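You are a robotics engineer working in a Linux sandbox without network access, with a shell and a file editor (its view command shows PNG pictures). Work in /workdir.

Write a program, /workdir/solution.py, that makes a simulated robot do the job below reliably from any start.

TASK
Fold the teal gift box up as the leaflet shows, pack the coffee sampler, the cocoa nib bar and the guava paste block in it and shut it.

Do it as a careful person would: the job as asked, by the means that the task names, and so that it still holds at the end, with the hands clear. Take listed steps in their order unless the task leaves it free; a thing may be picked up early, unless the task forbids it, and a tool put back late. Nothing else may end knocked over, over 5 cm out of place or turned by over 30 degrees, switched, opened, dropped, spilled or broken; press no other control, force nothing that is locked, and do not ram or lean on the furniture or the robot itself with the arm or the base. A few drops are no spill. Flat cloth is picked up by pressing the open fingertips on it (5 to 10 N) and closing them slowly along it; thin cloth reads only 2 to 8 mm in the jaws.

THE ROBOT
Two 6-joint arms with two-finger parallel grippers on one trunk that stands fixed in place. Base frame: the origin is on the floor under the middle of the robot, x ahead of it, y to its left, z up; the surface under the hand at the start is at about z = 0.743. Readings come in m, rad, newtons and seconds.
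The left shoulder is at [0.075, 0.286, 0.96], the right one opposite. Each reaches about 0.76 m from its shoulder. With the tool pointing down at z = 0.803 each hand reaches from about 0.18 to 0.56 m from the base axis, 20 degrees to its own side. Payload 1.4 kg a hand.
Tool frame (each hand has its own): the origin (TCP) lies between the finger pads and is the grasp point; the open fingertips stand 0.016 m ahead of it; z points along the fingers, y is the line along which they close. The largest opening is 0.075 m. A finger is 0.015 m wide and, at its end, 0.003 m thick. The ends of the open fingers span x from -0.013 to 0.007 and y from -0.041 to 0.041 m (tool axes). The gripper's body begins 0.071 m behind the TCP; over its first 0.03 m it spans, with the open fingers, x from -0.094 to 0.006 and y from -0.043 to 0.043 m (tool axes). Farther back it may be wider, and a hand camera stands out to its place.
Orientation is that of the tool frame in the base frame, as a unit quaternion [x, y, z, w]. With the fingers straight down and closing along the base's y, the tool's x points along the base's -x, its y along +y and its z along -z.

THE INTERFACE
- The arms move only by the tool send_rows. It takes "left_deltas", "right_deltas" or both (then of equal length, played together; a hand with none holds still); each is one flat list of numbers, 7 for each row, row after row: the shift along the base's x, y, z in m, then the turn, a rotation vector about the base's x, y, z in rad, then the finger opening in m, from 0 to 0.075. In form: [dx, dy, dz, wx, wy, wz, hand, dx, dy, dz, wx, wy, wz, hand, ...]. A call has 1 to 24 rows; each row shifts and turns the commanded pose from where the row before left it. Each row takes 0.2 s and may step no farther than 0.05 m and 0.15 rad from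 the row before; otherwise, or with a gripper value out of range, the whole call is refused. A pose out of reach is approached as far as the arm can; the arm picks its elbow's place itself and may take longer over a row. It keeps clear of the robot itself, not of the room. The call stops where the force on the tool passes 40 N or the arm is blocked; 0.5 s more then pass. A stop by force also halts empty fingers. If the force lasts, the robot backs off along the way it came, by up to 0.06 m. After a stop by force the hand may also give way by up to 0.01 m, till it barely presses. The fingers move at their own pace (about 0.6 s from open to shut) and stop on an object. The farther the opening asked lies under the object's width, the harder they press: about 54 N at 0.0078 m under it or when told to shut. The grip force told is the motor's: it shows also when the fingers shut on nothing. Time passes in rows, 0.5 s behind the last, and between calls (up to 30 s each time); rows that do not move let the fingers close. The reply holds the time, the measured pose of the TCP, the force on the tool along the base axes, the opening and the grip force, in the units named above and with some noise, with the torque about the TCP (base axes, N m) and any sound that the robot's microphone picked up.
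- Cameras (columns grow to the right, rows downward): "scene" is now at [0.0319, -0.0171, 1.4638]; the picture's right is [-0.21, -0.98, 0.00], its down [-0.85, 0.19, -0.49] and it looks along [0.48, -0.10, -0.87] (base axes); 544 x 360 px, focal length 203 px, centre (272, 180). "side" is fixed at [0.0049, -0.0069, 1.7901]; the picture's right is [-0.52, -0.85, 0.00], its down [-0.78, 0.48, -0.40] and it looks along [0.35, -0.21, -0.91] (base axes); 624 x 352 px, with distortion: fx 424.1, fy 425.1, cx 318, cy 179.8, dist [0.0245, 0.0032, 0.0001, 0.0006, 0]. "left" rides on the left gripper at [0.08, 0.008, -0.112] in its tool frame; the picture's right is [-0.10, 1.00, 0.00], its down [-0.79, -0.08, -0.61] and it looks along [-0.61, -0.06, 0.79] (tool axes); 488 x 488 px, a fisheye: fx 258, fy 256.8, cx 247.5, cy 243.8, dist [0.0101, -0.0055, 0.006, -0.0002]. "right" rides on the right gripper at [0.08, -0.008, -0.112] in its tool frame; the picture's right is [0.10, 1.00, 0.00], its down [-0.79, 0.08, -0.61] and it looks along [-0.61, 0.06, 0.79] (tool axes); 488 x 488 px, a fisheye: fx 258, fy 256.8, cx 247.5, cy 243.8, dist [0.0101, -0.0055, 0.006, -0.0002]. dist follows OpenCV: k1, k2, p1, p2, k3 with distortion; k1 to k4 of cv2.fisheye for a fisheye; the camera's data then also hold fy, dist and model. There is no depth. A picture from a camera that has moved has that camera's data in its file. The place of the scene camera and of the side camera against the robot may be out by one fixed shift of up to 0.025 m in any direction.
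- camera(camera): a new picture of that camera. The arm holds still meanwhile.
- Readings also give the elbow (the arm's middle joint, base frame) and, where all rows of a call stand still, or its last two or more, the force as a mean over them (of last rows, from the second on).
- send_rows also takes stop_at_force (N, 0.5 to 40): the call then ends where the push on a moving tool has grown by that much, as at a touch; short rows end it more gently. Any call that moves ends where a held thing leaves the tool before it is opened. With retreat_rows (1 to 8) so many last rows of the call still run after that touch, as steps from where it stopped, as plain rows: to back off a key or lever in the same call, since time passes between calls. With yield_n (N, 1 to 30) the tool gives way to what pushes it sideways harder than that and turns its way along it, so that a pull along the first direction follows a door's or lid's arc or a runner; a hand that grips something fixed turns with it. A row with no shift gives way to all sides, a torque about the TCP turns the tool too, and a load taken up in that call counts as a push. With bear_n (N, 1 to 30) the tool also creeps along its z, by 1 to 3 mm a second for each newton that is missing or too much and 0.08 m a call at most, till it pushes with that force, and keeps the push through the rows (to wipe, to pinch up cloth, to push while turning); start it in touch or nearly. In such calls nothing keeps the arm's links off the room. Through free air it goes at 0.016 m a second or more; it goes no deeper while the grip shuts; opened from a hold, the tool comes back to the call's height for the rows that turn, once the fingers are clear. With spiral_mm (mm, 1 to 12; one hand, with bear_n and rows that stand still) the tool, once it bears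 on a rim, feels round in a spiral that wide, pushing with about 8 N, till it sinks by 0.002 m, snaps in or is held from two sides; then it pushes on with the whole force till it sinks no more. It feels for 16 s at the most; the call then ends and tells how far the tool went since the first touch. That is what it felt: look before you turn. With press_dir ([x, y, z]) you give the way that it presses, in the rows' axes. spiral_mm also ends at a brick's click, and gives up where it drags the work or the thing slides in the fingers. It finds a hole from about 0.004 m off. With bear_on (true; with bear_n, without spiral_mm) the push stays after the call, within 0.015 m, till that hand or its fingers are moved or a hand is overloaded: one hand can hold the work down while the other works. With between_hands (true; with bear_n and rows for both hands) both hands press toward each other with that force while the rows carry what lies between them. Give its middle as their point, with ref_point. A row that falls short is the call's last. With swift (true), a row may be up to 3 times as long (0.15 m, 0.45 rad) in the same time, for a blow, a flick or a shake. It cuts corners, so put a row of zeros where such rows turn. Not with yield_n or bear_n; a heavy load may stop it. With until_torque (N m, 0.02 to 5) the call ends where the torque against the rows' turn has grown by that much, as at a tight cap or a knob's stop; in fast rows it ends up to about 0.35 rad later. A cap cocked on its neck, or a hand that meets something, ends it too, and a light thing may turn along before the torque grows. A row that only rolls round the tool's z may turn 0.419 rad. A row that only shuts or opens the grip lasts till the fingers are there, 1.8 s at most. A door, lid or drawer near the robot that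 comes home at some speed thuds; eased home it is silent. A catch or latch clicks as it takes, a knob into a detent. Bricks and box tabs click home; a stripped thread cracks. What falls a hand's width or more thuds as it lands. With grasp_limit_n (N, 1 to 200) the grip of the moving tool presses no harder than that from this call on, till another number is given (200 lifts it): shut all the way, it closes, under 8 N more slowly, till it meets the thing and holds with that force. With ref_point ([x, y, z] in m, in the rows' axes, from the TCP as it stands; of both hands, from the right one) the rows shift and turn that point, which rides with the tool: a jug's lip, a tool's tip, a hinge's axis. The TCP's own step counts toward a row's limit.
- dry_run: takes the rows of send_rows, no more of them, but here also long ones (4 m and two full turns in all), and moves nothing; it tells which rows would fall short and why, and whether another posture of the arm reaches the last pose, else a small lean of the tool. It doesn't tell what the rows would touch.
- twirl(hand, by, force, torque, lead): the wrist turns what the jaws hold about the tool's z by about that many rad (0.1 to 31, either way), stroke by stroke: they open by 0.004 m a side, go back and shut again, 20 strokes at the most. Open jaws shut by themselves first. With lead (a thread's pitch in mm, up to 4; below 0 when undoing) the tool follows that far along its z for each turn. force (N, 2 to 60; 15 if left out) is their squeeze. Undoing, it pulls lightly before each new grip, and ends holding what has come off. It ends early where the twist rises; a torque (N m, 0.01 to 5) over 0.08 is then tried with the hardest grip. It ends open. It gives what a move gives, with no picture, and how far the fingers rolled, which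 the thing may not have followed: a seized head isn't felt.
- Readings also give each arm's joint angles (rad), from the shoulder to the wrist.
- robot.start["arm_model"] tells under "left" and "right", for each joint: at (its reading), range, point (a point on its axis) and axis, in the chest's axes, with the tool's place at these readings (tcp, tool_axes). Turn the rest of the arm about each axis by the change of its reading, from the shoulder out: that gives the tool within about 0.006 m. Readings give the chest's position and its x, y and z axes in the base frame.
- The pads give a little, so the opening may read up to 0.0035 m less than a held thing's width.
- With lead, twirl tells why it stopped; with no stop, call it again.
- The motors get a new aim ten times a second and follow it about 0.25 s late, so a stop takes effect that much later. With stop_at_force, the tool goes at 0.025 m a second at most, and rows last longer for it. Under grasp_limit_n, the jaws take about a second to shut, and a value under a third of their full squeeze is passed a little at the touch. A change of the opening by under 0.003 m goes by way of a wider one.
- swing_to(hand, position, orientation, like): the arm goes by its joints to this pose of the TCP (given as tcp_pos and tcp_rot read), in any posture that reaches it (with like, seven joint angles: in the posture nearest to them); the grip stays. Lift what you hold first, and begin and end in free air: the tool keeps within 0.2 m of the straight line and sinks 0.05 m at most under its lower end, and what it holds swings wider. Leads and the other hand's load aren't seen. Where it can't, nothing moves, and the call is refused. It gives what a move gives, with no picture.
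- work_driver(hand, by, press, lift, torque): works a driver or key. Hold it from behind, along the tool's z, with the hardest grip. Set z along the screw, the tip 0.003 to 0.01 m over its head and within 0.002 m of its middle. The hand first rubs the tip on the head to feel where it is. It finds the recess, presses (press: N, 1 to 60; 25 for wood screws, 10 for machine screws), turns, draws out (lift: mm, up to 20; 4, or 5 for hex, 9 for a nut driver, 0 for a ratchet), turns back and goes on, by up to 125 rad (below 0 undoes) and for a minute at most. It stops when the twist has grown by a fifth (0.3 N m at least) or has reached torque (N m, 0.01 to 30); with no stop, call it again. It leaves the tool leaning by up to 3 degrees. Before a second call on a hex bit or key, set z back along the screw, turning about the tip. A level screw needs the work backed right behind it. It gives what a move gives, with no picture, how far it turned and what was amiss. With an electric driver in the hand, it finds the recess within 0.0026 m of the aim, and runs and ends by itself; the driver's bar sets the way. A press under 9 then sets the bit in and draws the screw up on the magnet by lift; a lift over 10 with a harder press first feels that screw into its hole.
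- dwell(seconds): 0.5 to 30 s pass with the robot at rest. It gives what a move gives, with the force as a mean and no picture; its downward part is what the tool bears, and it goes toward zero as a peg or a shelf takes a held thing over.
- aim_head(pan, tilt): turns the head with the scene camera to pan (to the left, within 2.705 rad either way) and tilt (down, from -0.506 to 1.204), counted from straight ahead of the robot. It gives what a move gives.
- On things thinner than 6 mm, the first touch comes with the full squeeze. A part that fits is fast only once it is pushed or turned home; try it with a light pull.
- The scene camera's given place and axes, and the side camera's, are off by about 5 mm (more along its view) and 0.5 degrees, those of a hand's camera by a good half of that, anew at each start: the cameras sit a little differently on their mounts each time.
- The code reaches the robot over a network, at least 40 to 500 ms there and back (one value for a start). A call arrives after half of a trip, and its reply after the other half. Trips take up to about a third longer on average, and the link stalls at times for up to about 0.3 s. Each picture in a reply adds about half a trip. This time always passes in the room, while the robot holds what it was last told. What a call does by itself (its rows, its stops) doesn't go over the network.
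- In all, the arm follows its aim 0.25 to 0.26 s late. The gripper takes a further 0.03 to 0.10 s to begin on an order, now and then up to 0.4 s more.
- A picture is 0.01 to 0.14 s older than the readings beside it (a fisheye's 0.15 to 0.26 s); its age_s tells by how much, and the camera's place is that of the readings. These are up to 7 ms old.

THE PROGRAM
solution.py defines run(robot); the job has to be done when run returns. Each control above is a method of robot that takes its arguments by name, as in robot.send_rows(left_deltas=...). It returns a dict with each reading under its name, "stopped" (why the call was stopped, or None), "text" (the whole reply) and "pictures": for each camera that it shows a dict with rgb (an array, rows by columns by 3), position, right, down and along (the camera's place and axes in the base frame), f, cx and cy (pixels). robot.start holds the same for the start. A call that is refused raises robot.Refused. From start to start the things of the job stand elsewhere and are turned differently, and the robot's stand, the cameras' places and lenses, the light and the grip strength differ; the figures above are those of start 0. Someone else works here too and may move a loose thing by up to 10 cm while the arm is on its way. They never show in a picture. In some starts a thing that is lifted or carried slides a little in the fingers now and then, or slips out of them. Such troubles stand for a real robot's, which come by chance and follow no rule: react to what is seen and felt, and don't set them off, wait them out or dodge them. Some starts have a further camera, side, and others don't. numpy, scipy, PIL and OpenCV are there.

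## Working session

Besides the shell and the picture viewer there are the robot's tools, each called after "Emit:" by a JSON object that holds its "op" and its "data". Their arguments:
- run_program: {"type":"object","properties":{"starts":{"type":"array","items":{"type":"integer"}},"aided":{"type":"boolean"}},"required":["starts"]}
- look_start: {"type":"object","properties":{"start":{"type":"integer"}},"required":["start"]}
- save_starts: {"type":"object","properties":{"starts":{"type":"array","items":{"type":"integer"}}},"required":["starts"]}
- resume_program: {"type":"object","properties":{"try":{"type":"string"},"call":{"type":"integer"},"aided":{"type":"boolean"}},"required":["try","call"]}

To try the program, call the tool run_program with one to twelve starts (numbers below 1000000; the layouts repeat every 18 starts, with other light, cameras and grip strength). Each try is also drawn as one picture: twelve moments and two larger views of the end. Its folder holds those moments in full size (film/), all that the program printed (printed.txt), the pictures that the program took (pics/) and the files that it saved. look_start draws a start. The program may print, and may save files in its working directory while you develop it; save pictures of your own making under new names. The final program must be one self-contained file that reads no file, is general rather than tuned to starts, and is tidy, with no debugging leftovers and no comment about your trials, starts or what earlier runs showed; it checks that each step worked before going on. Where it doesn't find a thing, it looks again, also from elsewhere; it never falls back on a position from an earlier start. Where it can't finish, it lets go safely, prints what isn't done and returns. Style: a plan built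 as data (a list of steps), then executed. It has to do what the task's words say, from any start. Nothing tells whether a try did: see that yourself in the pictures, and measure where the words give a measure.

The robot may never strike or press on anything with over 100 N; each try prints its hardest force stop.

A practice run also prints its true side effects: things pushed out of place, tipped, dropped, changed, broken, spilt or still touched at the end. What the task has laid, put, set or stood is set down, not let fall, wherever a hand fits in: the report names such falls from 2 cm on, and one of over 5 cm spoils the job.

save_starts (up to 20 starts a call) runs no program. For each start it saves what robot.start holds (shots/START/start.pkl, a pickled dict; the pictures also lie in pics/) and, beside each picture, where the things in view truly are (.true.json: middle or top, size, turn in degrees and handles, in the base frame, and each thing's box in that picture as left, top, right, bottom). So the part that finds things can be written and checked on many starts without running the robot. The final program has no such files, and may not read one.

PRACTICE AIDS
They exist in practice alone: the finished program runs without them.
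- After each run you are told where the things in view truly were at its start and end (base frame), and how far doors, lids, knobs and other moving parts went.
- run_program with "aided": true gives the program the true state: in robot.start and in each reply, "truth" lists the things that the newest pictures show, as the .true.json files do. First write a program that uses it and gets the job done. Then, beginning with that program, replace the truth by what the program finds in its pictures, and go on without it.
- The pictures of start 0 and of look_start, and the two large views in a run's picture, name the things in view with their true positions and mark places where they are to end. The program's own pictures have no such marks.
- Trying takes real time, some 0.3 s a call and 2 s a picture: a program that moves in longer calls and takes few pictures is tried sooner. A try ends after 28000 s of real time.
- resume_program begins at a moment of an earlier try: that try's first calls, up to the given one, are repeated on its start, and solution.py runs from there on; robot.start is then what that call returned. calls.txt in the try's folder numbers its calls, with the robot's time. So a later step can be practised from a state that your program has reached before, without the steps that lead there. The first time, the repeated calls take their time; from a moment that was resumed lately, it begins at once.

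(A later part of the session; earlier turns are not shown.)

```bash
cd /workdir; cat src/d2_walls.py src/d3_lid.py
```

```text
# ---------------------------------------------------------------- moving the box

def next_stroke(job, place):
    """Where one more stroke takes the flat blank on its way to the first working place."""
    change = offset(place, berth(np.clip(job.leaflet - 325, 285, 330)))
    goal = place + change / max(1, abs(change[2]) / 45, np.linalg.norm(change[:2]) / 130)
    goal[0] = min(goal[0], max(job.leaflet - 20 - (CARD.points @ rot_z(goal[2])[0, :2]).max(), 285))
    return goal


def drag(job, goal, press=10):
    """Both hands press on the card and slide it to a new place."""
    start, walls = job.sight.place.copy(), job.sight.folds['back'] > 55
    change = offset(start, goal)

    def spot(hand, t):
        bearing = start[2] + 90 + change[2] * t if walls else change[2] * (t - 0.5)
        return start[:2] + 1.1 * change[:2] * t + rot_z(bearing)[:2, :2] @ [0, -SIDE[hand] * (135 if walls else 100)]

    def at(hand, t, Z, force=0, pull=0, floor=0):
        x, y = spot(hand, t)
        along = spot(hand, t + 0.01) - (x, y)
        way = job.way(hand, 0, 0, Z, nod=max(np.interp(x, [450, 600], [0, 30]), 24 * walls), lean=8, place=(x, y, -90), floor=floor)
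        return way._replace(push=np.r_[along / (np.linalg.norm(along) + 1e-9) * force * pull, -force])

    job.both(at, (0, 110), (0, 12), step=45)
    job.both(at, (0, -1, 0, 0, -9), (0, 3, press), step=10)
    job.both(at, *[(t, 3, press, 0.35) for t in np.linspace(0, 1, 5)], step=12)
    job.arms.settle(*HANDS, within=4)
    job.both(at, (1, 3, press))
    job.sight.place[:] = start + change
    job.arms.forget()
    job.both(at, (1, 6), (1, 20), (1, 110))


def on_side_wall(job, hand, grip=0, press=0, up=0, place=None):
    return job.way(hand, 94.5, 10 - up * 0.6, 28 + up, nod=32, grip=grip, push=(0, 0, -press), place=place)


def take_side_walls(job, *hands):
    def move(*specs, **options):
        job.arms.move({h: [on_side_wall(job, h, *spec) for spec in specs] for h in hands}, **options)

    move((50, 0, 80), (50, 0, 50))
    job.arms.settle(*hands, within=3)
    move((50,), step=15)
    move(*[()] * 5, grasp_limit_n=25)


def carry(job, goal):
    """Both hands take the finished side walls and slide the box to a new place."""
    take_side_walls(job, *HANDS)
    job.both(partial(on_side_wall, job), (0, 0, 2), (0, 0, 2, goal), (0, 0, 0, goal), step=10)
    job.sight.place[:] = goal
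    job.arms.settle(*HANDS, within=3)
    job.both(partial(on_side_wall, job), *[(45,)] * 3, (45, 0, 80), step=15)


# ---------------------------------------------------------------- the first creases

def pinch(job, hand, X, Y, axis, sign, most, length, now, hold=9, meanwhile=None, **how):
    """Raises a flap that lies low: one fingertip pins the card behind the crease, the other takes the flap's edge.

    The hand then tilts about the first fingertip, by up to most degrees of lean or nod (axis).
    """
    span, press, level = 7 + length * cos(now), np.interp(now, [4, 18], [20, 12]), -3.2

    def at(Z, press=0, tilt=level, gap=75, grip=None, out=0):
        return job.way(hand, X + out, Y, Z, gap=gap, grip=grip, push=(0, 0, -press), floor=-9, **{axis: sign * tilt}, **how)

    rise = next((n for n in range(int(most), 0, -2) if job.arms.margin(hand, at(3, 0, n, span)) > 0.1), 0)
    job.go(hand, at(90), at(25))
    job.go(hand, at(9), step=10)
    job.arms.settle(hand)
    job.go(hand, at(-1), at(-1), at(3, press), step=10)
    rep(job, 'land', hand, how['finger'])  #D
    grip = span - 15
    job.go(hand, *[at(3, press, level, span, grip)] * 4, grasp_limit_n=15)
    gap = job.arms.opening(hand)
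    rep(job, f'shut {span:.0f}', hand, how['finger'])  #D
    job.go(hand, at(3, press, 8, gap, grip), at(3, 10, rise, gap - 3, grip), step=10 if now > 8 else 30)
    rep(job, f'risen {rise}', hand, how['finger'])  #D
    if now > 22 and sign < 0:
        gap, grip = grip - 8, grip - 12
        job.go(hand, *[at(3, 10, rise, gap, grip)] * 2)
    if meanwhile:
        meanwhile(now + rise - 8)
        low, out = rise, [at(10, 0, rise, out=25), at(28, 0, rise, out=65), at(80, 0, rise * 0.6, out=90)]
    else:
        job.arms.wait(hold)
        low = max(rise - 0.4 * (now + rise) - 2, 0)
        out = [drawn_back(at(28, 0, low), 30), at(110, 0, low * 0.4)]
    job.go(hand, at(3, 10, low, gap, grip), step=10)
    job.go(hand, at(3, 10, low, (gap + 75) / 2), *[at(3, 10, low)] * 2, at(4, 0, low), *out)
    job.arms.forget()
    return 0.6 * (now + rise - 8)


def start_side_flap(job, hand):
    """Bends the end of a side flap up a little, so that a finger gets under it later."""
    job.hover([OTHER[hand]])
    name = f'{hand} inner'
    job.sight.expect({name: pinch(job, hand, 160, 0, 'lean', -1, 42, 63, max(job.sight.folds[name], 0), hold=1, finger=-1)})


def start_back(job):
    now = max(job.sight.folds['back'], 0)
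    job.hover(['left'])
    job.sight.expect({'back': pinch(job, 'right', 118, 53.5, 'nod', 1, min(56, 78 - now), 62, now, roll=90, finger=-1)})


def start_front(job):
    now = max(job.sight.folds['front'], 0)
    job.hover(['right'])
    job.sight.expect({'front': pinch(job, 'left', 62, -54.5, 'nod', -1, 44, 64, now, roll=90, finger=1)})


# ---------------------------------------------------------------- the front and back walls

def front_wall(job, top=149):
    """Grips the front wall and folds it far over, so that it springs back to upright."""
    hand, near = 'left', berth(332)

    def at(a, grip=0, r=35, out=0, press=0, place=None):
        return job.way(hand, 55 + max(r - 60, 0) * 0.3, -61.5 - r * cos(a) - out * sin(a), 1.5 + r * sin(a) - out * cos(a),
                       lean=42, roll=90, nod=90 - a, grip=grip, push=(0, 0, -press), place=place)

    now = job.sight.folds['front']
    first = min(now + 30, 88)
    out = np.interp(now, [58, 80], [12, 0])
    job.hover(['right'])
    job.go(hand, at(90, 75, 120, 25), at(first, 75, 85, out), at(first, 75, 42, out), step=20)
    job.arms.settle(hand)
    job.go(hand, at(first, 50, 42, out), at(first, 25, 40, out / 2), *[at(first, 0, 36)] * 2, grasp_limit_n=200)
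    rep(job, 'grip', hand)  #D
    job.go(hand, at(90, r=46), at(90, r=46, place=near), step=15)
    job.sight.place[:] = near
    job.arms.settle(hand)
    job.go(hand, *[at(90, r=32)] * 2, step=5)
    r = np.clip(job.tip(hand)[2] - 1, 30, 46)
    job.arms.forget()
    job.go(hand, *[at(a, r=r, press=(a - 90) / 8) for a in (105, 120, 135, top)])
    rep(job, 'over', hand)  #D
    job.sight.expect({'front': 86})
    job.arms.wait(10)
    job.go(hand, *[at(a, r=r) for a in (135, 120, 105, 88)])
    job.go(hand, *[at(88, 45, r)] * 3, at(88, 45, 110))


def back_wall(job, top=148):
    """Both hands grip the back wall by its ears and fold it far over."""
    far, now = berth(410), job.sight.folds['back']

    def at(hand, a, grip=0, out=0, press=0, up=0, place=None):
        r = 43 + up + max(out - 50, 0) * 0.5
        return job.way(hand, 133 + out, 61.5 + r * cos(a), 1.5 + r * sin(a) + np.interp(a, [70, 90], [0, 1]),
                       lean=52, roll=90, nod=a - 90, grip=grip, push=(0, 0, -press), place=place)

    def take(a):
        job.go('left', at('left', a, 75, 45), at('left', a, 75), step=15)
        job.go('left', *[at('left', a)] * 2, grasp_limit_n=200)
        rep(job, f'take {a:.0f}', 'left')  #D

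    job.go('left', job.way('left', 220, -20, 150, lean=40, roll=90, gap=75), at('left', 80, 75, 100))
    if now < 55:
        pinch(job, 'right', 118, 53.5, 'nod', 1, min(52, 90 - now), 62, now, meanwhile=take, roll=90, finger=-1)
    else:
        take(min(now + 10, 88))
    job.arms.move({'left': [at('left', 88)],
                   'right': [job.way('right', 230, 20, 110, lean=30, roll=90, gap=75), at('right', 88, 75, 100)]})
    job.go('right', at('right', 88, 75), step=15)
    job.go('right', *[at('right', 88)] * 2, grasp_limit_n=200)
    job.go('left', *[at('left', 88, 25)] * 3, *[at('left', 88)] * 4)
    rep(job, 'both', 'right')  #D
    job.both(at, (88, 0, 0, 0, 3), (88, 0, 0, 0, 3, far), step=15)
    job.sight.place[:] = far
    job.both(at, *[(a, 0, 0, (a - 88) / 30) for a in (105, 120, 135, top)])
    rep(job, 'over', 'right')  #D
    job.sight.expect({'back': 80})
    job.arms.wait(10)
    job.both(at, (130,), (115,), (100,), (86,))
    job.both(at, *[(86, 50)] * 3, (86, 50, 70))


# ---------------------------------------------------------------- the ears

ENDS = {'back': 1, 'front': -1}
EAR_ANGLES = [0, 25, 55, 80, 100, 115, 130, 145]
EAR_TILTS = {'back': dict(lean=[50, 50, 50, 49, 47, 40, 30, 30], nod=[8, 8, 15, 14, 20, 30, 30, 30],
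                          roll=[0, 10, 55, 78, 80, 80, 80, 80]),
             'front': dict(lean=[30, 33, 46, 48, 48, 48, 46, 40], nod=[32, 32, 22, 12, 3, 0, 0, -8],
                           roll=[80, 80, 80, 80, 80, 75, 62, 60])}


def fold_ear(job, hand, wall, top):
    """A fingertip pushes an ear far in, so that it springs back to a right angle."""
    name, end = f'{hand} {wall} ear', ENDS[wall]
    how = partial(ramp, xs=EAR_ANGLES, **EAR_TILTS[wall])

    def at(a, r=44, high=None, force=None, off=6):
        high = high or np.interp(a, [0, 75, 150], [17, 30, 13])
        force = np.clip(a / 45, 0, 9) if force is None else force
        return job.behind(hand, name, (95 + r, end * (61.5 + high)), {name: a}, force, off, **how(a))

    job.go(hand, job.way(hand, 220, end * 60, 100, **how(0)), at(-15, 85, 25, 0, 9), at(-18, 44, 20, 0, 9))
    job.go(hand, *[at(a) for a in (*range(15, 130, 15), top)], step=10)
    rep(job, f'{wall} top', hand)  #D
    job.sight.expect({name: 88})
    job.arms.wait(10)
    job.go(hand, at(130, high=16), at(110, high=18), at(90, 44, 20, 0), at(72, 44, 22, 0),
           job.way(hand, 190, end * 15, 80, **how(72)), step=12)


def ear_is_in(job, hand, wall):
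    return job.sight.folds[f'{hand} {wall} ear'] > 70


def fold_ears(job, hand):
    """Folds the two ears of one side in while the other hand holds the base down."""
    other = OTHER[hand]

    def pin(Z, press=0, floor=3):
        return job.way(other, 45 + max(Z, 0) * 0.3, -max(Z, 0) * sin(10), Z, lean=32, roll=90, nod=10, floor=floor,
                       push=(0, 0, -press))

    job.hover([hand])
    job.go(other, pin(110), pin(20))
    job.go(other, *[pin(-9, 0, -1)] * 2, pin(0, 12), step=10)
    for wall, top in (('back', 142), ('front', 140)):
        if not ear_is_in(job, hand, wall):
            fold_ear(job, hand, wall, top)
    job.go(other, pin(0), pin(30), pin(110))


# ---------------------------------------------------------------- the side walls

def square_walls(job):
    """Draws the front and back walls upright by two ears. The left hand keeps hold of its ear."""
    walls = {'left': 'back', 'right': 'front'}

    def at(hand, grip=50, up=0, a=None, press=0):
        end, a = ENDS[walls[hand]], a or job.sight.folds[walls[hand]]
        Y, Z = 61.5 + 24 * cos(a) - 40 * sin(a), 1.5 + 24 * sin(a) + 40 * cos(a)
        nod = (40 if end > 0 else 22) - end * (90 - a)
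        return job.way(hand, 94, end * Y - up * sin(nod) * 0.6, Z + up, nod=nod, grip=grip, push=(0, 0, -press))

    job.both(at, (50, 90), (50, 45))
    job.arms.settle(*HANDS)
    job.both(at, (50,), step=15)
    job.arms.settle(*HANDS)
    job.both(at, *[(0,)] * 4, grasp_limit_n=200)
    job.both(at, (0, 0, 91, 3), (0, 0, 92, 6), step=8)
    rep(job, 'square', 'left'); rep(job, 'square', 'right')  #D
    job.go('right', *[at('right', 40, 0, 90)] * 3, at('right', 40, 70, 90))


def roll_over(job, hand):
    """One finger lifts a side flap and rolls it over the ears; the other keeps the outer wall upright."""
    def at(t, off=4, **own):
        how = {**ramp(t, range(8), outer=[0, 25, 55, 85, 90, 90, 90, 90], bend=[0, 32, 42, 52, 62, 95, 125, 150],
                      nod=[12, 20, 25, 25, 25, 25, 25, 25], lean=[56, 50, 32, 15, 12, 3, 0, 0],
                      gap=[0, 0, 0, 0, 44, 48, 44, 34], force=[0, 1, 1.5, 2, 2.5, 3, 3, 2],
                      spot=[212, 212, 204, 194, 194, 200, 208, 216]), **own}
        bend = how.pop('bend')
        folds = {f'{hand} outer': how.pop('outer'), f'{hand} top': max(bend - 50, bend / 4), f'{hand} inner': min(50, bend * 0.75)}
        return job.behind(hand, f'{hand} inner', (how.pop('spot'), -5), folds, off=off, finger=-1, floor=8, **how)

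    job.go(hand, at(0, -90, spot=255), at(0, -20, spot=250))
    job.go(hand, at(0, -3, spot=245), at(0, -3), step=10)
    rep(job, 'under', hand, -1)  #D
    job.go(hand, *[at(t) for t in np.arange(0.5, 4.1, 0.5)], step=8)
    rep(job, 'roll4', hand, -1)  #D
    job.go(hand, *[at(t) for t in np.arange(4.5, 7.1, 0.5)], step=8)
    job.sight.expect({f'{hand} outer': 75, f'{hand} top': 60, f'{hand} inner': 75})
    job.arms.wait(4)
    rep(job, 'roll7', hand, -1)  #D


def press_home(job, hand):
    """Squeezes a rolled wall and presses it down with the palm till its tabs click."""
    def at(Z, grip, press=0):
        return job.way(hand, 94.5, 22, Z, nod=45, grip=grip, push=(0, 0, -press))

    def astride(gap, Y=22, nod=45):
        return job.way(hand, 100 + (gap - 10) / 6, Y, 24, nod=nod, gap=gap, finger=1)

    heard = job.arms.heard
    job.go(hand, astride(32, 10, 35), step=8)
    for _ in range(3):
        job.go(hand, astride(26), step=8)
        job.go(hand, astride(18), *[at(24, 0)] * 7, grasp_limit_n=200)
        tab(job, 'squeezed', hand)  #D
        for press, squeeze in ((10, 18), (18, 18), (20, 12), (22, 8), (22, 4)):
            job.go(hand, *[at(15, 0, press)] * 3, step=8, grasp_limit_n=squeeze)
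            tab(job, f'palm{press}', hand)  #D
        job.go(hand, *[at(15, 26, press)] * 3, at(18, 26, 3), grasp_limit_n=200)
        tab(job, 'open', hand)  #D
        if job.arms.heard > heard:
            job.clicked.add(hand)
            break


def side_wall(job, hand):
    """Rolls one side wall over the ears while the other hand holds the box."""
    other = OTHER[hand]
    if other in job.clicked:
        take_side_walls(job, other)
        job.go(other, on_side_wall(job, other, press=4))
    else:
        square_walls(job)
    roll_over(job, hand)
    press_home(job, hand)
    for h in (hand, other):
        way = drawn_back(job.arms.way[h], 0)._replace(grip=40 if other in job.clicked or hand in job.clicked else 75)
        job.go(h, way, way, way, drawn_back(way, 90), step=15)
    job.sight.expect({'front': 89, 'back': 84})


# ---------------------------------------------------------------- the lid

def flip(job, hands, roll):
    """Turns hands about their fingers, well clear of the lid."""
    job.hover(hands, 240, 0, 200, lean=50, nod=10, roll=roll)


def fold_tuck(job, top=130):
    """The left hand holds the lid and braces it while a fingertip of the right bends the tuck over."""
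    def lid(out, grip, press=0):
        way = job.behind('left', 'lid', (58, 206), {}, off=0, lean=68, roll=-90, nod=job.sight.folds['back'] - 90, grip=grip)
        return drawn_back(way, out)._replace(push=np.array([0, 0, -press]))

    def at(a, force=0, off=5):
        how = ramp(a, [0, 30, 60, 90], lean=[60, 48, 36, 30], nod=[-6, 2, 8, 15], roll=[94, 96, 96, 90])
        return job.behind('right', 'tuck', (20, 290), {'tuck': a}, force, off, **how)

    def bend(*steps):
        ways = [at(a, force) for a, force in steps]
        braces = [hold._replace(push=hold.push - w.push, point=hold.R.T @ (w.p + w.R @ w.point - hold.p)) for w in ways]
        job.arms.move({'right': ways, 'left': braces}, step=10)

    hold = lid(0, 0, 3)
    flip(job, ['left'], -65)
    job.go('left', lid(120, 75), lid(90, 75))
    job.arms.settle('left')
    job.go('left', lid(0, 75), step=15)
    job.arms.settle('left')
    job.go('left', *[lid(0, 0)] * 5, hold, grasp_limit_n=200)
    rep(job, 'lid', 'left')  #D
    job.go('right', job.way('right', 190, 40, 230, lean=55, roll=90), job.way('right', 125, 95, 230, lean=60, nod=-3, roll=92),
           at(-15, 0, 14))
    for a in np.linspace(0, top, 9)[1:]:
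        bend(*[(b, 0.05 * (b + 18)) for b in (a - top / 16, a)])
        job.arms.correct(*HANDS, most=20)
    job.arms.settle(*HANDS, within=2, most=20)
    rep(job, 'top', 'right')  #D
    job.sight.expect({'tuck': 76})
    job.arms.wait(10)
    for h in HANDS:
        job.arms.trim[h] *= 0.3
    bend((top - 20, top * 0.025), (top * 0.7, top * 0.008), (top * 0.55, 0), (top * 0.42, 0))
    job.go('left', hold)
    job.go('right', job.way('right', 200, 30, 240, lean=50, roll=90), step=20)
    job.go('left', *[lid(0, 40)] * 3, lid(110, 40))
    flip(job, ['left'], -65)
    flip(job, ['left'], 60)


def start_wings(job, top=90):
    """Grips both wings and turns them as far as the wrists go."""
    def at(hand, a, grip, r=32):
        return job.behind(hand, f'{hand} wing', (87.2 + r, 186 + (r - 32) * 0.35), {f'{hand} wing': a}, off=0,
                          lean=np.interp(a, [0, 85], [61, 71]), roll=90, yaw=-a, grip=grip)

    flip(job, HANDS, 90)
    job.both(at, (0, 60, 100), (0, 60, 70))
    job.arms.settle(*HANDS, within=3)
    job.both(at, (0, 60), step=15)
    job.both(at, *[(0, 0)] * 5, grasp_limit_n=200)
    job.both(at, *[(a, 0) for a in np.linspace(0, top, 6)], step=15)
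    rep(job, 'top', 'right')  #D
    rest = 0.56 * top
    job.sight.expect({f'{h} wing': rest for h in HANDS})
    job.arms.wait(5)
    job.both(at, (top * 0.8, 0), (rest, 0), *[(rest, 30)] * 3, (rest, 30, 80), step=15)
    flip(job, HANDS, 90)


def fold_wings(job, top=156):
    """Pushes both wings in and squeezes them against the lid, so that they spring back to right angles."""
    def at(hand, a, force=0, gap=None, r=35, out=0, off=4):
        across = r * sin(a) - off * cos(a) + 1.5
        way = job.behind(hand, f'{hand} wing', (87.2 + r, 192), {f'{hand} wing': a}, 0, off, lean=64, roll=-90, finger=1,
                         gap=gap or across)
        inward = frame(job.sight.place)[1][:, 0] * -SIDE[hand]
        return way._replace(push=inward * force, p=way.p - inward * out)

    now = min(job.sight.folds[f'{h} wing'] for h in HANDS)
    flip(job, HANDS, -65)
    job.both(at, (now, 0, 60, 44, 70), (now, 0, 60, 44, 22))
    job.arms.settle(*HANDS, within=2)
    for a, gap, r in ((66, 60, 43), (82, 60, 40), (98, 56, 37), (112, 50, 35)):
        job.both(at, (a, 0.07 * (a - now * 0.7), gap, r), step=10)
        job.arms.correct(*HANDS)
    job.both(at, *[(116, 5)] * 2, (128, 6))
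    job.arms.correct(*HANDS)
    job.both(at, (135, 6), (145, 6), *[(top, 5, None, 35, 0, 1.5)] * 3, step=10, grasp_limit_n=200)
    job.arms.settle(*HANDS, within=3)
    rep(job, 'top', 'right', 1)  #D
    job.sight.expect({f'{h} wing': 92 for h in HANDS})
    job.arms.wait(10)
    job.arms.forget()
    job.both(at, (135,), (115, 0, 48), (95, 0, 58), (85, 0, 58), (85, 0, 58, 35, 80), step=15)
    flip(job, HANDS, -65)
    flip(job, HANDS, 60)


def shut(job, top=132):
    """Pinches the tuck towards the lid, lowers the lid till the tuck is inside and presses it home."""
    hand = 'right'

    def on(panel, spot, tilt, tuck):
        R, t = folded({**job.sight.folds, 'lid': tilt + 90 - job.sight.folds['back'], 'tuck': tuck})[panel]
        return (R @ [0, spot, -1.5] + t)[1:]

    def nip(tilt, tuck, press=0, r=34, wider=0, up=0):
        """One fingertip on the tuck, the other behind the lid, which leans forward by tilt."""
        nod = max(tilt - 90 + tuck / 2, -20)
        Y, Z = on('tuck', 246.1 + r, tilt, tuck) + rot_z(nod)[:2, :2] @ [-wider / 2, up + 4]
        span = (r * sin(tuck) - 1.5 * cos(tuck) + 1.5) / cos(tilt - nod)
        return job.way(hand, 10, Y, Z, lean=42, roll=90, nod=nod, finger=-1, gap=span + wider,
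                       push=(0, press * sin(tilt), -press * cos(tilt)))

    def flat(tilt, nod, gap, press, up=0):
        Y, Z = on('lid', 246.1 - 24, tilt, 0)
        return job.way(hand, 10, Y, Z + 4 + up, lean=42, roll=90, nod=nod, finger=1, gap=gap,
                       push=(0, -press * cos(tilt), -press * sin(tilt)))

    def stop(off, out=0, up=0):
        return job.way(OTHER[hand], 30 + out, -66 - off, 25 + out * 0.3 + up, lean=45, nod=12, roll=90)

    now = job.sight.folds['tuck']
    job.arms.move({hand: [job.way(hand, 170, 25, 225, lean=42, roll=90, grip=60), nip(0, now, wider=20, up=24)],
                   OTHER[hand]: [stop(20, 130, 60), stop(14, 20), stop(1)]})
    job.arms.settle(*HANDS)
    job.go(hand, nip(0, now, wider=20, up=2), nip(-3, 95, 3, wider=8), nip(-3, 108, 6, wider=2), nip(-3, 122, 8), step=8)
    job.arms.correct(hand)
    job.go(hand, nip(-3, 128, 8), *[nip(-3, top, 7)] * 3, step=8)
    rep(job, 'nipped', hand, -1)  #D
    for tilt in (15, 30, 45, 60, 72):
        job.arms.correct(hand)
        job.go(hand, nip(tilt, top, 5), step=8)
        rep(job, f'lid{tilt} {job.arms.miss(hand, job.arms.way[hand]).round()}', hand, -1)  #D
    job.arms.correct(hand)
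    snap(job, 'scene', 'half')  #D
    job.go(hand, nip(73, 125, 2, 30), nip(74, 112, 0, 22), flat(74, 30, 34, 2), flat(75, 12, 60, 3), step=8)
    rep(job, 'off', hand, 1)  #D
    job.go(hand, flat(82, 12, 60, 5), flat(90, 12, 60, 10), flat(90, 12, 60, 16), step=8)
    job.sight.expect({'lid': 90, 'tuck': 91, 'back': 90})
    job.arms.wait(10)
    job.arms.move({hand: [flat(90, 12, 60, 0, 4), flat(90, 12, 60, 0, 70)], OTHER[hand]: [stop(14, 20), stop(20, 130, 60)]}, step=15)
```

```bash
cd /workdir; cat src/e_plan.py dev/dbg.py; cat dev/sm.sh dev/lg.sh
```

```text
# ---------------------------------------------------------------- the plan

HIGH_POSES = [((130, -20, 150), dict(lean=10)), ((110, 40, 110), dict(lean=25, roll=70))]
LOW_POSES = [((110, -40, 130), dict(lean=5)), ((170, 0, 50), dict(lean=-10)), ((90, -60, 60), dict(lean=20, roll=90)),
             ((120, 90, 60), dict(lean=35, nod=15))]


def get_bearings(job):
    """Finds the blank, the leaflet and the goods, and learns the arms' errors."""
    job.hover(HANDS, 290, 0, 200, roll=0, place=berth(300))
    job.find_blank()
    job.calibrate(HIGH_POSES + LOW_POSES[1:], berth(np.clip(job.sight.place[0], 320, 400)))
    gauge(job)  #D
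    job.survey(list(GOODS))
    job.robot.aim_head(pan=0, tilt=1.05)
    job.leaflet = np.median([find_leaflet(view) for view in job.table_views[2::3] + [job.find_blank()]])
    log('leaflet', job.leaflet, [find_leaflet(view) for view in job.table_views])  #D


def slide_blank(job):
    drag(job, next_stroke(job, job.sight.place))
    job.hover(HANDS, 300, -20, 170)
    job.find_blank()


def blank_in_place(job):
    return (np.abs(offset(job.sight.place, next_stroke(job, job.sight.place))) < [12, 20, 5]).all()


def take_measure(job):
    job.calibrate(LOW_POSES, job.sight.place.copy())
    gauge(job)  #D
    job.measured = True


def folds_over(angle, *names):
    return lambda job: all(job.sight.folds[name] > angle for name in names)


# A step: what it is for, its action, the test of its result, how often it may be tried, the creases that it
# changes (None: the box needs no new look) and where the box has to stand for it.
Step = namedtuple('Step', 'aim act done tries creases stand', defaults=(3, None, None))

# Where the box has to stand: its distance from the robot, and by how much its x, y and turn may be off.
FOR_FRONT, FOR_BACK = (370, (14, 25, 7)), (332, (20, 25, 7))
FOR_SIDES, FOR_LID = (415, (18, 25, 7)), (347, (10, 10, 3))
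WINGS = ('left wing', 'right wing')

PLAN = [
    Step('find the things on the table', get_bearings, lambda job: job.leaflet and len(job.goods) == len(GOODS)),
    *[Step(f'lay the {name} ready', partial(set_aside, name=name), partial(lies_ready, name=name), 4) for name in GOODS],
    Step('slide the blank in front of the robot', slide_blank, blank_in_place, 10),
    Step('measure the blank', take_measure, lambda job: job.measured),
    *[Step(f'start the {hand} side flap', partial(start_side_flap, hand=hand), folds_over(11, f'{hand} inner'), 4,
           [f'{hand} inner']) for hand in ('left', 'right')],
    Step('start the back wall', start_back, folds_over(29, 'back'), 6, ['back']),
    Step('start the front wall', start_front, folds_over(42, 'front'), 8, ['front'], FOR_FRONT),
    Step('fold the front wall up', front_wall, folds_over(76, 'front'), 3, ['front'], FOR_FRONT),
    Step('fold the back wall up', back_wall, folds_over(68, 'back'), 3, ['back', 'lid'], FOR_BACK),
    *[Step(f'fold the {hand} ears in', partial(fold_ears, hand=hand),
           lambda job, hand=hand: all(ear_is_in(job, hand, wall) for wall in ENDS), 3,
           [f'{hand} {wall} ear' for wall in ENDS] + ['front', 'back'], FOR_SIDES) for hand in ('right', 'left')],
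    *[Step(f'roll the {hand} side wall over the ears', partial(side_wall, hand=hand), lambda job, hand=hand: hand in job.clicked, 3,
           [f'{hand} {part}' for part in ('outer', 'top', 'inner')] + ['front', 'back'], FOR_SIDES) for hand in ('right', 'left')],
    *[Step(f'pack the {name}', partial(pack, name=name), partial(is_packed, name=name), 4, [], (385, (55, 35, 12))) for name in GOODS],
    Step('fold the tuck', fold_tuck, folds_over(62, 'tuck'), 3, ['tuck'], FOR_LID),
    Step('start the wings', start_wings, folds_over(35, *WINGS), 3, WINGS, FOR_LID),
    Step('fold the wings in', fold_wings, folds_over(86, *WINGS), 3, WINGS, FOR_LID),
    Step('shut the lid', shut, folds_over(84, 'lid'), 4, ['lid', 'tuck'], FOR_LID)]


def attempt(job, action, creases):
    """Runs an action, gets out of any trouble and looks at the box again."""
    before, spread = job.sight.shape.copy(), 3
    try:
        action(job)
    except (Trouble, job.robot.Refused) as trouble:
        print(f'  trouble: {trouble}')
        in_trouble(job, trouble)  #D
        job.let_go()
        spread = 12
    if creases is not None:
        job.look(before, creases, spread)


def bring_box(job, distance, leeway):
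    """Moves the box until it stands square at this distance."""
    goal = berth(distance)
    for _ in range(3):
        if (np.abs(offset(job.sight.place, goal)) < leeway).all():
            break
        log('-- bring', goal)  #D
        attempt(job, partial(carry if len(job.clicked) == 2 else drag, goal=goal), [])


def perform(job, step):
    for _ in range(step.tries):
        if step.done(job):
            break
        announce(job, step)  #D
        if step.stand:
            bring_box(job, *step.stand)
        attempt(job, step.act, step.creases)
    if not step.done(job):
        raise Trouble(f'it did not work in {step.tries} tries')


def run(robot):
    job = Job(robot)
    for index, step in enumerate(PLAN):
        try:
            perform(job, step)
        except Trouble as trouble:
            job.let_go()
            print(f'Stopped at "{step.aim}": {trouble}. Not done:', '; '.join(later.aim for later in PLAN[index:]))
            return
    print('The box is folded, packed and shut.')


import pickle, base64, zlib, traceback, sys
np.set_printoptions(precision=1, suppress=True, linewidth=220, legacy='1.25')
_LOG = []
def log(*a):
    if not _LOG: _LOG.append(open('log.txt', 'w'))
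    _LOG[0].write(' '.join(str(x) for x in a) + '\n'); _LOG[0].flush()
def print(*a): log('PRINT', *a)
def key(n): return n.replace('teal gift box ', '').replace(' wall top', ' top').replace(' wall', '').replace('lid wing', 'wing').replace(' flap', '')
def short(n): return ''.join(w[0] for w in n.split()).upper() if ' ' in n else n
class Spy:
    def __init__(s, robot, n0=0):
        s.rb = robot; s.start = robot.start; s.Refused = robot.Refused; s.last = dict(robot.start); s.n = n0; s.k = 0; s.tag = ''; s.job = None; s.T = {}; s.stage = ''; s.prev = {}
    def __getattr__(s, name):
        def call(**k):
            s.n += 1
            r = getattr(s.rb, name)(**k); s.last = {**s.last, **r}
            for t in r.get('truth') or []: s.T[key(t['name'])] = dict(t, n=s.n)
            if name == 'camera':
                s.k += 1; c = k['camera']; d = dict(s.last); d['pictures'] = {c: r['pictures'][c]}
                if s.job: d['state'] = s.job.sight.state.copy(); d['spread'] = np.float32(s.job.sight.spread)
                pickle.dump(d, open(f'shot{s.k:03d}_{s.tag or s.stage}_{c}.pkl', 'wb'))
            else:
                note = [l[:110] for l in r['text'].split('\n') if l and not l.startswith(('time', 'left_', 'right_', 'chest', 'head', 'left joints', 'right joints', 'stops so far'))]
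                if note: log(f"  !{s.n} t={s.last['time']:.0f}", *note)
            return r
        return call
def truth(j, age=0): return {n: t for n, t in j.robot.T.items() if t['n'] >= j.robot.n - age}
def true_place(j):
    b = j.robot.T.get('teal gift box'); return b and np.array([b['centre'][0] * 1e3, b['centre'][1] * 1e3, b['yaw']])
def true_good(j, n):
    b = j.robot.T.get(n); return b and f"true{np.array([*np.array(b['centre']) * 1e3 - [0, 0, 743], b['yaw']]).astype(int)}" + (f"tilt{b['tilt']}" if b['tilt'] else '')
def changed(j):
    out = []
    for n, t in sorted(truth(j).items()):
        if 'now' in t and abs(t['now'] - j.robot.prev.get(n, 0)) > 2.5: out.append(f"{short(n)}={t['now']:.0f}"); j.robot.prev[n] = t['now']
    return ' '.join(out)
def rep(j, tag='', hand=None, finger=0):
    b = j.robot.T.get('teal gift box')
    pos = f"{hand[0]}{j.tip(hand, finger).round().astype(int)} g{j.arms.opening(hand):.0f} F{(frame(j.sight.place)[1].T @ j.robot.last[hand + '_force']).round().astype(int)}" if hand else ''
    log(f"  {j.robot.n} {tag}", pos, b and f"box{true_place(j).astype(int)}" + (f" tilt{b['tilt']} z{b['centre'][2]}" if b['tilt'] else ''), changed(j))
def tab(j, tag, hand):
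    T = truth(j); t, i = (T.get(f'{hand} {n}', {}).get('now') for n in ('top', 'inner'))
    log(' ', j.robot.n, tag, j.tip(hand).round(), f"g{j.arms.opening(hand):.1f} gf{j.robot.last[hand + '_grip_force']} F{np.round(j.robot.last[hand + '_force'])} t={t} i={i} heard={j.arms.heard}")
def gauge(j):
    if true_place(j) is not None: j.gauge = offset(true_place(j), j.sight.place); log('gauge', j.gauge, 'errors', [np.degrees(j.arms.errors[h][:6]) for h in HANDS])
def compare(j):
    T = truth(j, 6); f = j.sight.folds; tp = true_place(j); seen = getattr(j, 'said', {}); j.said = dict(f)
    log(' look', j.sight.note, j.sight.place.round(), tp is not None and f"err{offset(tp, j.sight.place) - getattr(j, 'gauge', 0)}",
        ' '.join(f"{short(n)}={a:.0f}" + (f"({T[n]['now']:.0f})" if n in T else '') for n, a in f.items() if abs(a - seen.get(n, 0)) > 3 or n in T and abs(T[n]['now'] - a) > 5))
def snap(j, cam, tag): j.robot.tag = tag; j.robot.camera(camera=cam); j.robot.tag = ''
def note_margin(arms, h, ways):
    m = arms.margin(h, *ways)
    if m < 0:
        w = min(ways, key=lambda w: arms.margin(h, w)); f = sys._getframe()
        names = []
        while f and len(names) < 6: names.append(f'{f.f_code.co_name}:{f.f_lineno}'); f = f.f_back
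        log('  margin', h, round(m, 2), w.p.round(), np.array2string(joints_for(h, w.p, w.R, arms.errors[h])[0], precision=2), names[2:5])
def in_trouble(j, e):
    log('TROUBLE', repr(e)[:100], [f'{f.name}:{f.lineno}' for f in traceback.extract_tb(e.__traceback__)][1:-1])
    for h in HANDS: rep(j, 'exc', h); snap(j, h, 'exc')
    snap(j, 'scene', 'exc')
def save(j, name, index):
    a = j.arms; d = {k: v for k, v in j.__dict__.items() if k not in ('robot', 'arms', 'sight', 'table_views')}
    st = dict(n=j.robot.n, index=index, job=d, state=j.sight.state, spread=j.sight.spread, sent=a.sent, joints=a.joints, slack=a.slack, way={h: tuple(w) for h, w in a.way.items()}, reply={k: v for k, v in j.robot.last.items() if k != 'pictures'})
    pickle.dump(st, open(f'state_{name}.pkl', 'wb'))
def announce(j, step):
    i = PLAN.index(step); j.count = getattr(j, 'count', {}); j.count[i] = j.count.get(i, 0) + 1; name = f'{i}{"abcdefghijkl"[j.count[i] - 1]}'; j.robot.stage = name
    log(f"== {name} {step.aim} call {j.robot.n} t={j.robot.last['time']:.0f}"); save(j, name, i)
STATE = None; LAST = 99
def run(robot):
    spy = Spy(robot); st = STATE and pickle.loads(zlib.decompress(base64.b64decode(STATE)))
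    if st: spy.start = {**st['reply'], **robot.start}; spy.last = dict(spy.start); spy.n = st['n']
    j = Job(spy); spy.job = j; first = 0
    if st:
        j.__dict__.update(st['job']); j.count = {}; j.sight.state[:] = st['state']; j.sight.spread = st['spread']; a = j.arms; first = st['index']
        a.sent, a.joints, a.slack, a.way = st['sent'], st['joints'], st['slack'], {h: Way(*w) for h, w in st['way'].items()}
    try:
        for step in PLAN[first:LAST + 1]: perform(j, step)
        log('FINISHED')
        if LAST + 1 < len(PLAN): announce(j, PLAN[LAST + 1])
    except Exception as e:
        log('EXC', repr(e)[:150], [f'{f.name}:{f.lineno}' for f in traceback.extract_tb(e.__traceback__)][1:])
    log('end t=', j.robot.last['time'])
#!/bin/bash
# summary
for d in /workdir/runs/$1*; do echo "#### $(basename $d) $(grep '^== ' $d/log.txt | awk '{print $2}' | tr '\n' ' ')"; grep -E '^(TROUBLE|EXC|FINISHED|end t|let_go)' $d/log.txt | cut -c1-${W:-170}; done
#!/bin/bash
# lg.sh RUNPREFIX [from-step [to-step]]
for d in /workdir/runs/$1*; do echo "#### $(basename $d)"; awk -v a="${2:-0}" -v b="${3:-99}" '/^== /{s=$2+0} s>=a && s<=b' $d/log.txt | cut -c1-${W:-190}; done
```

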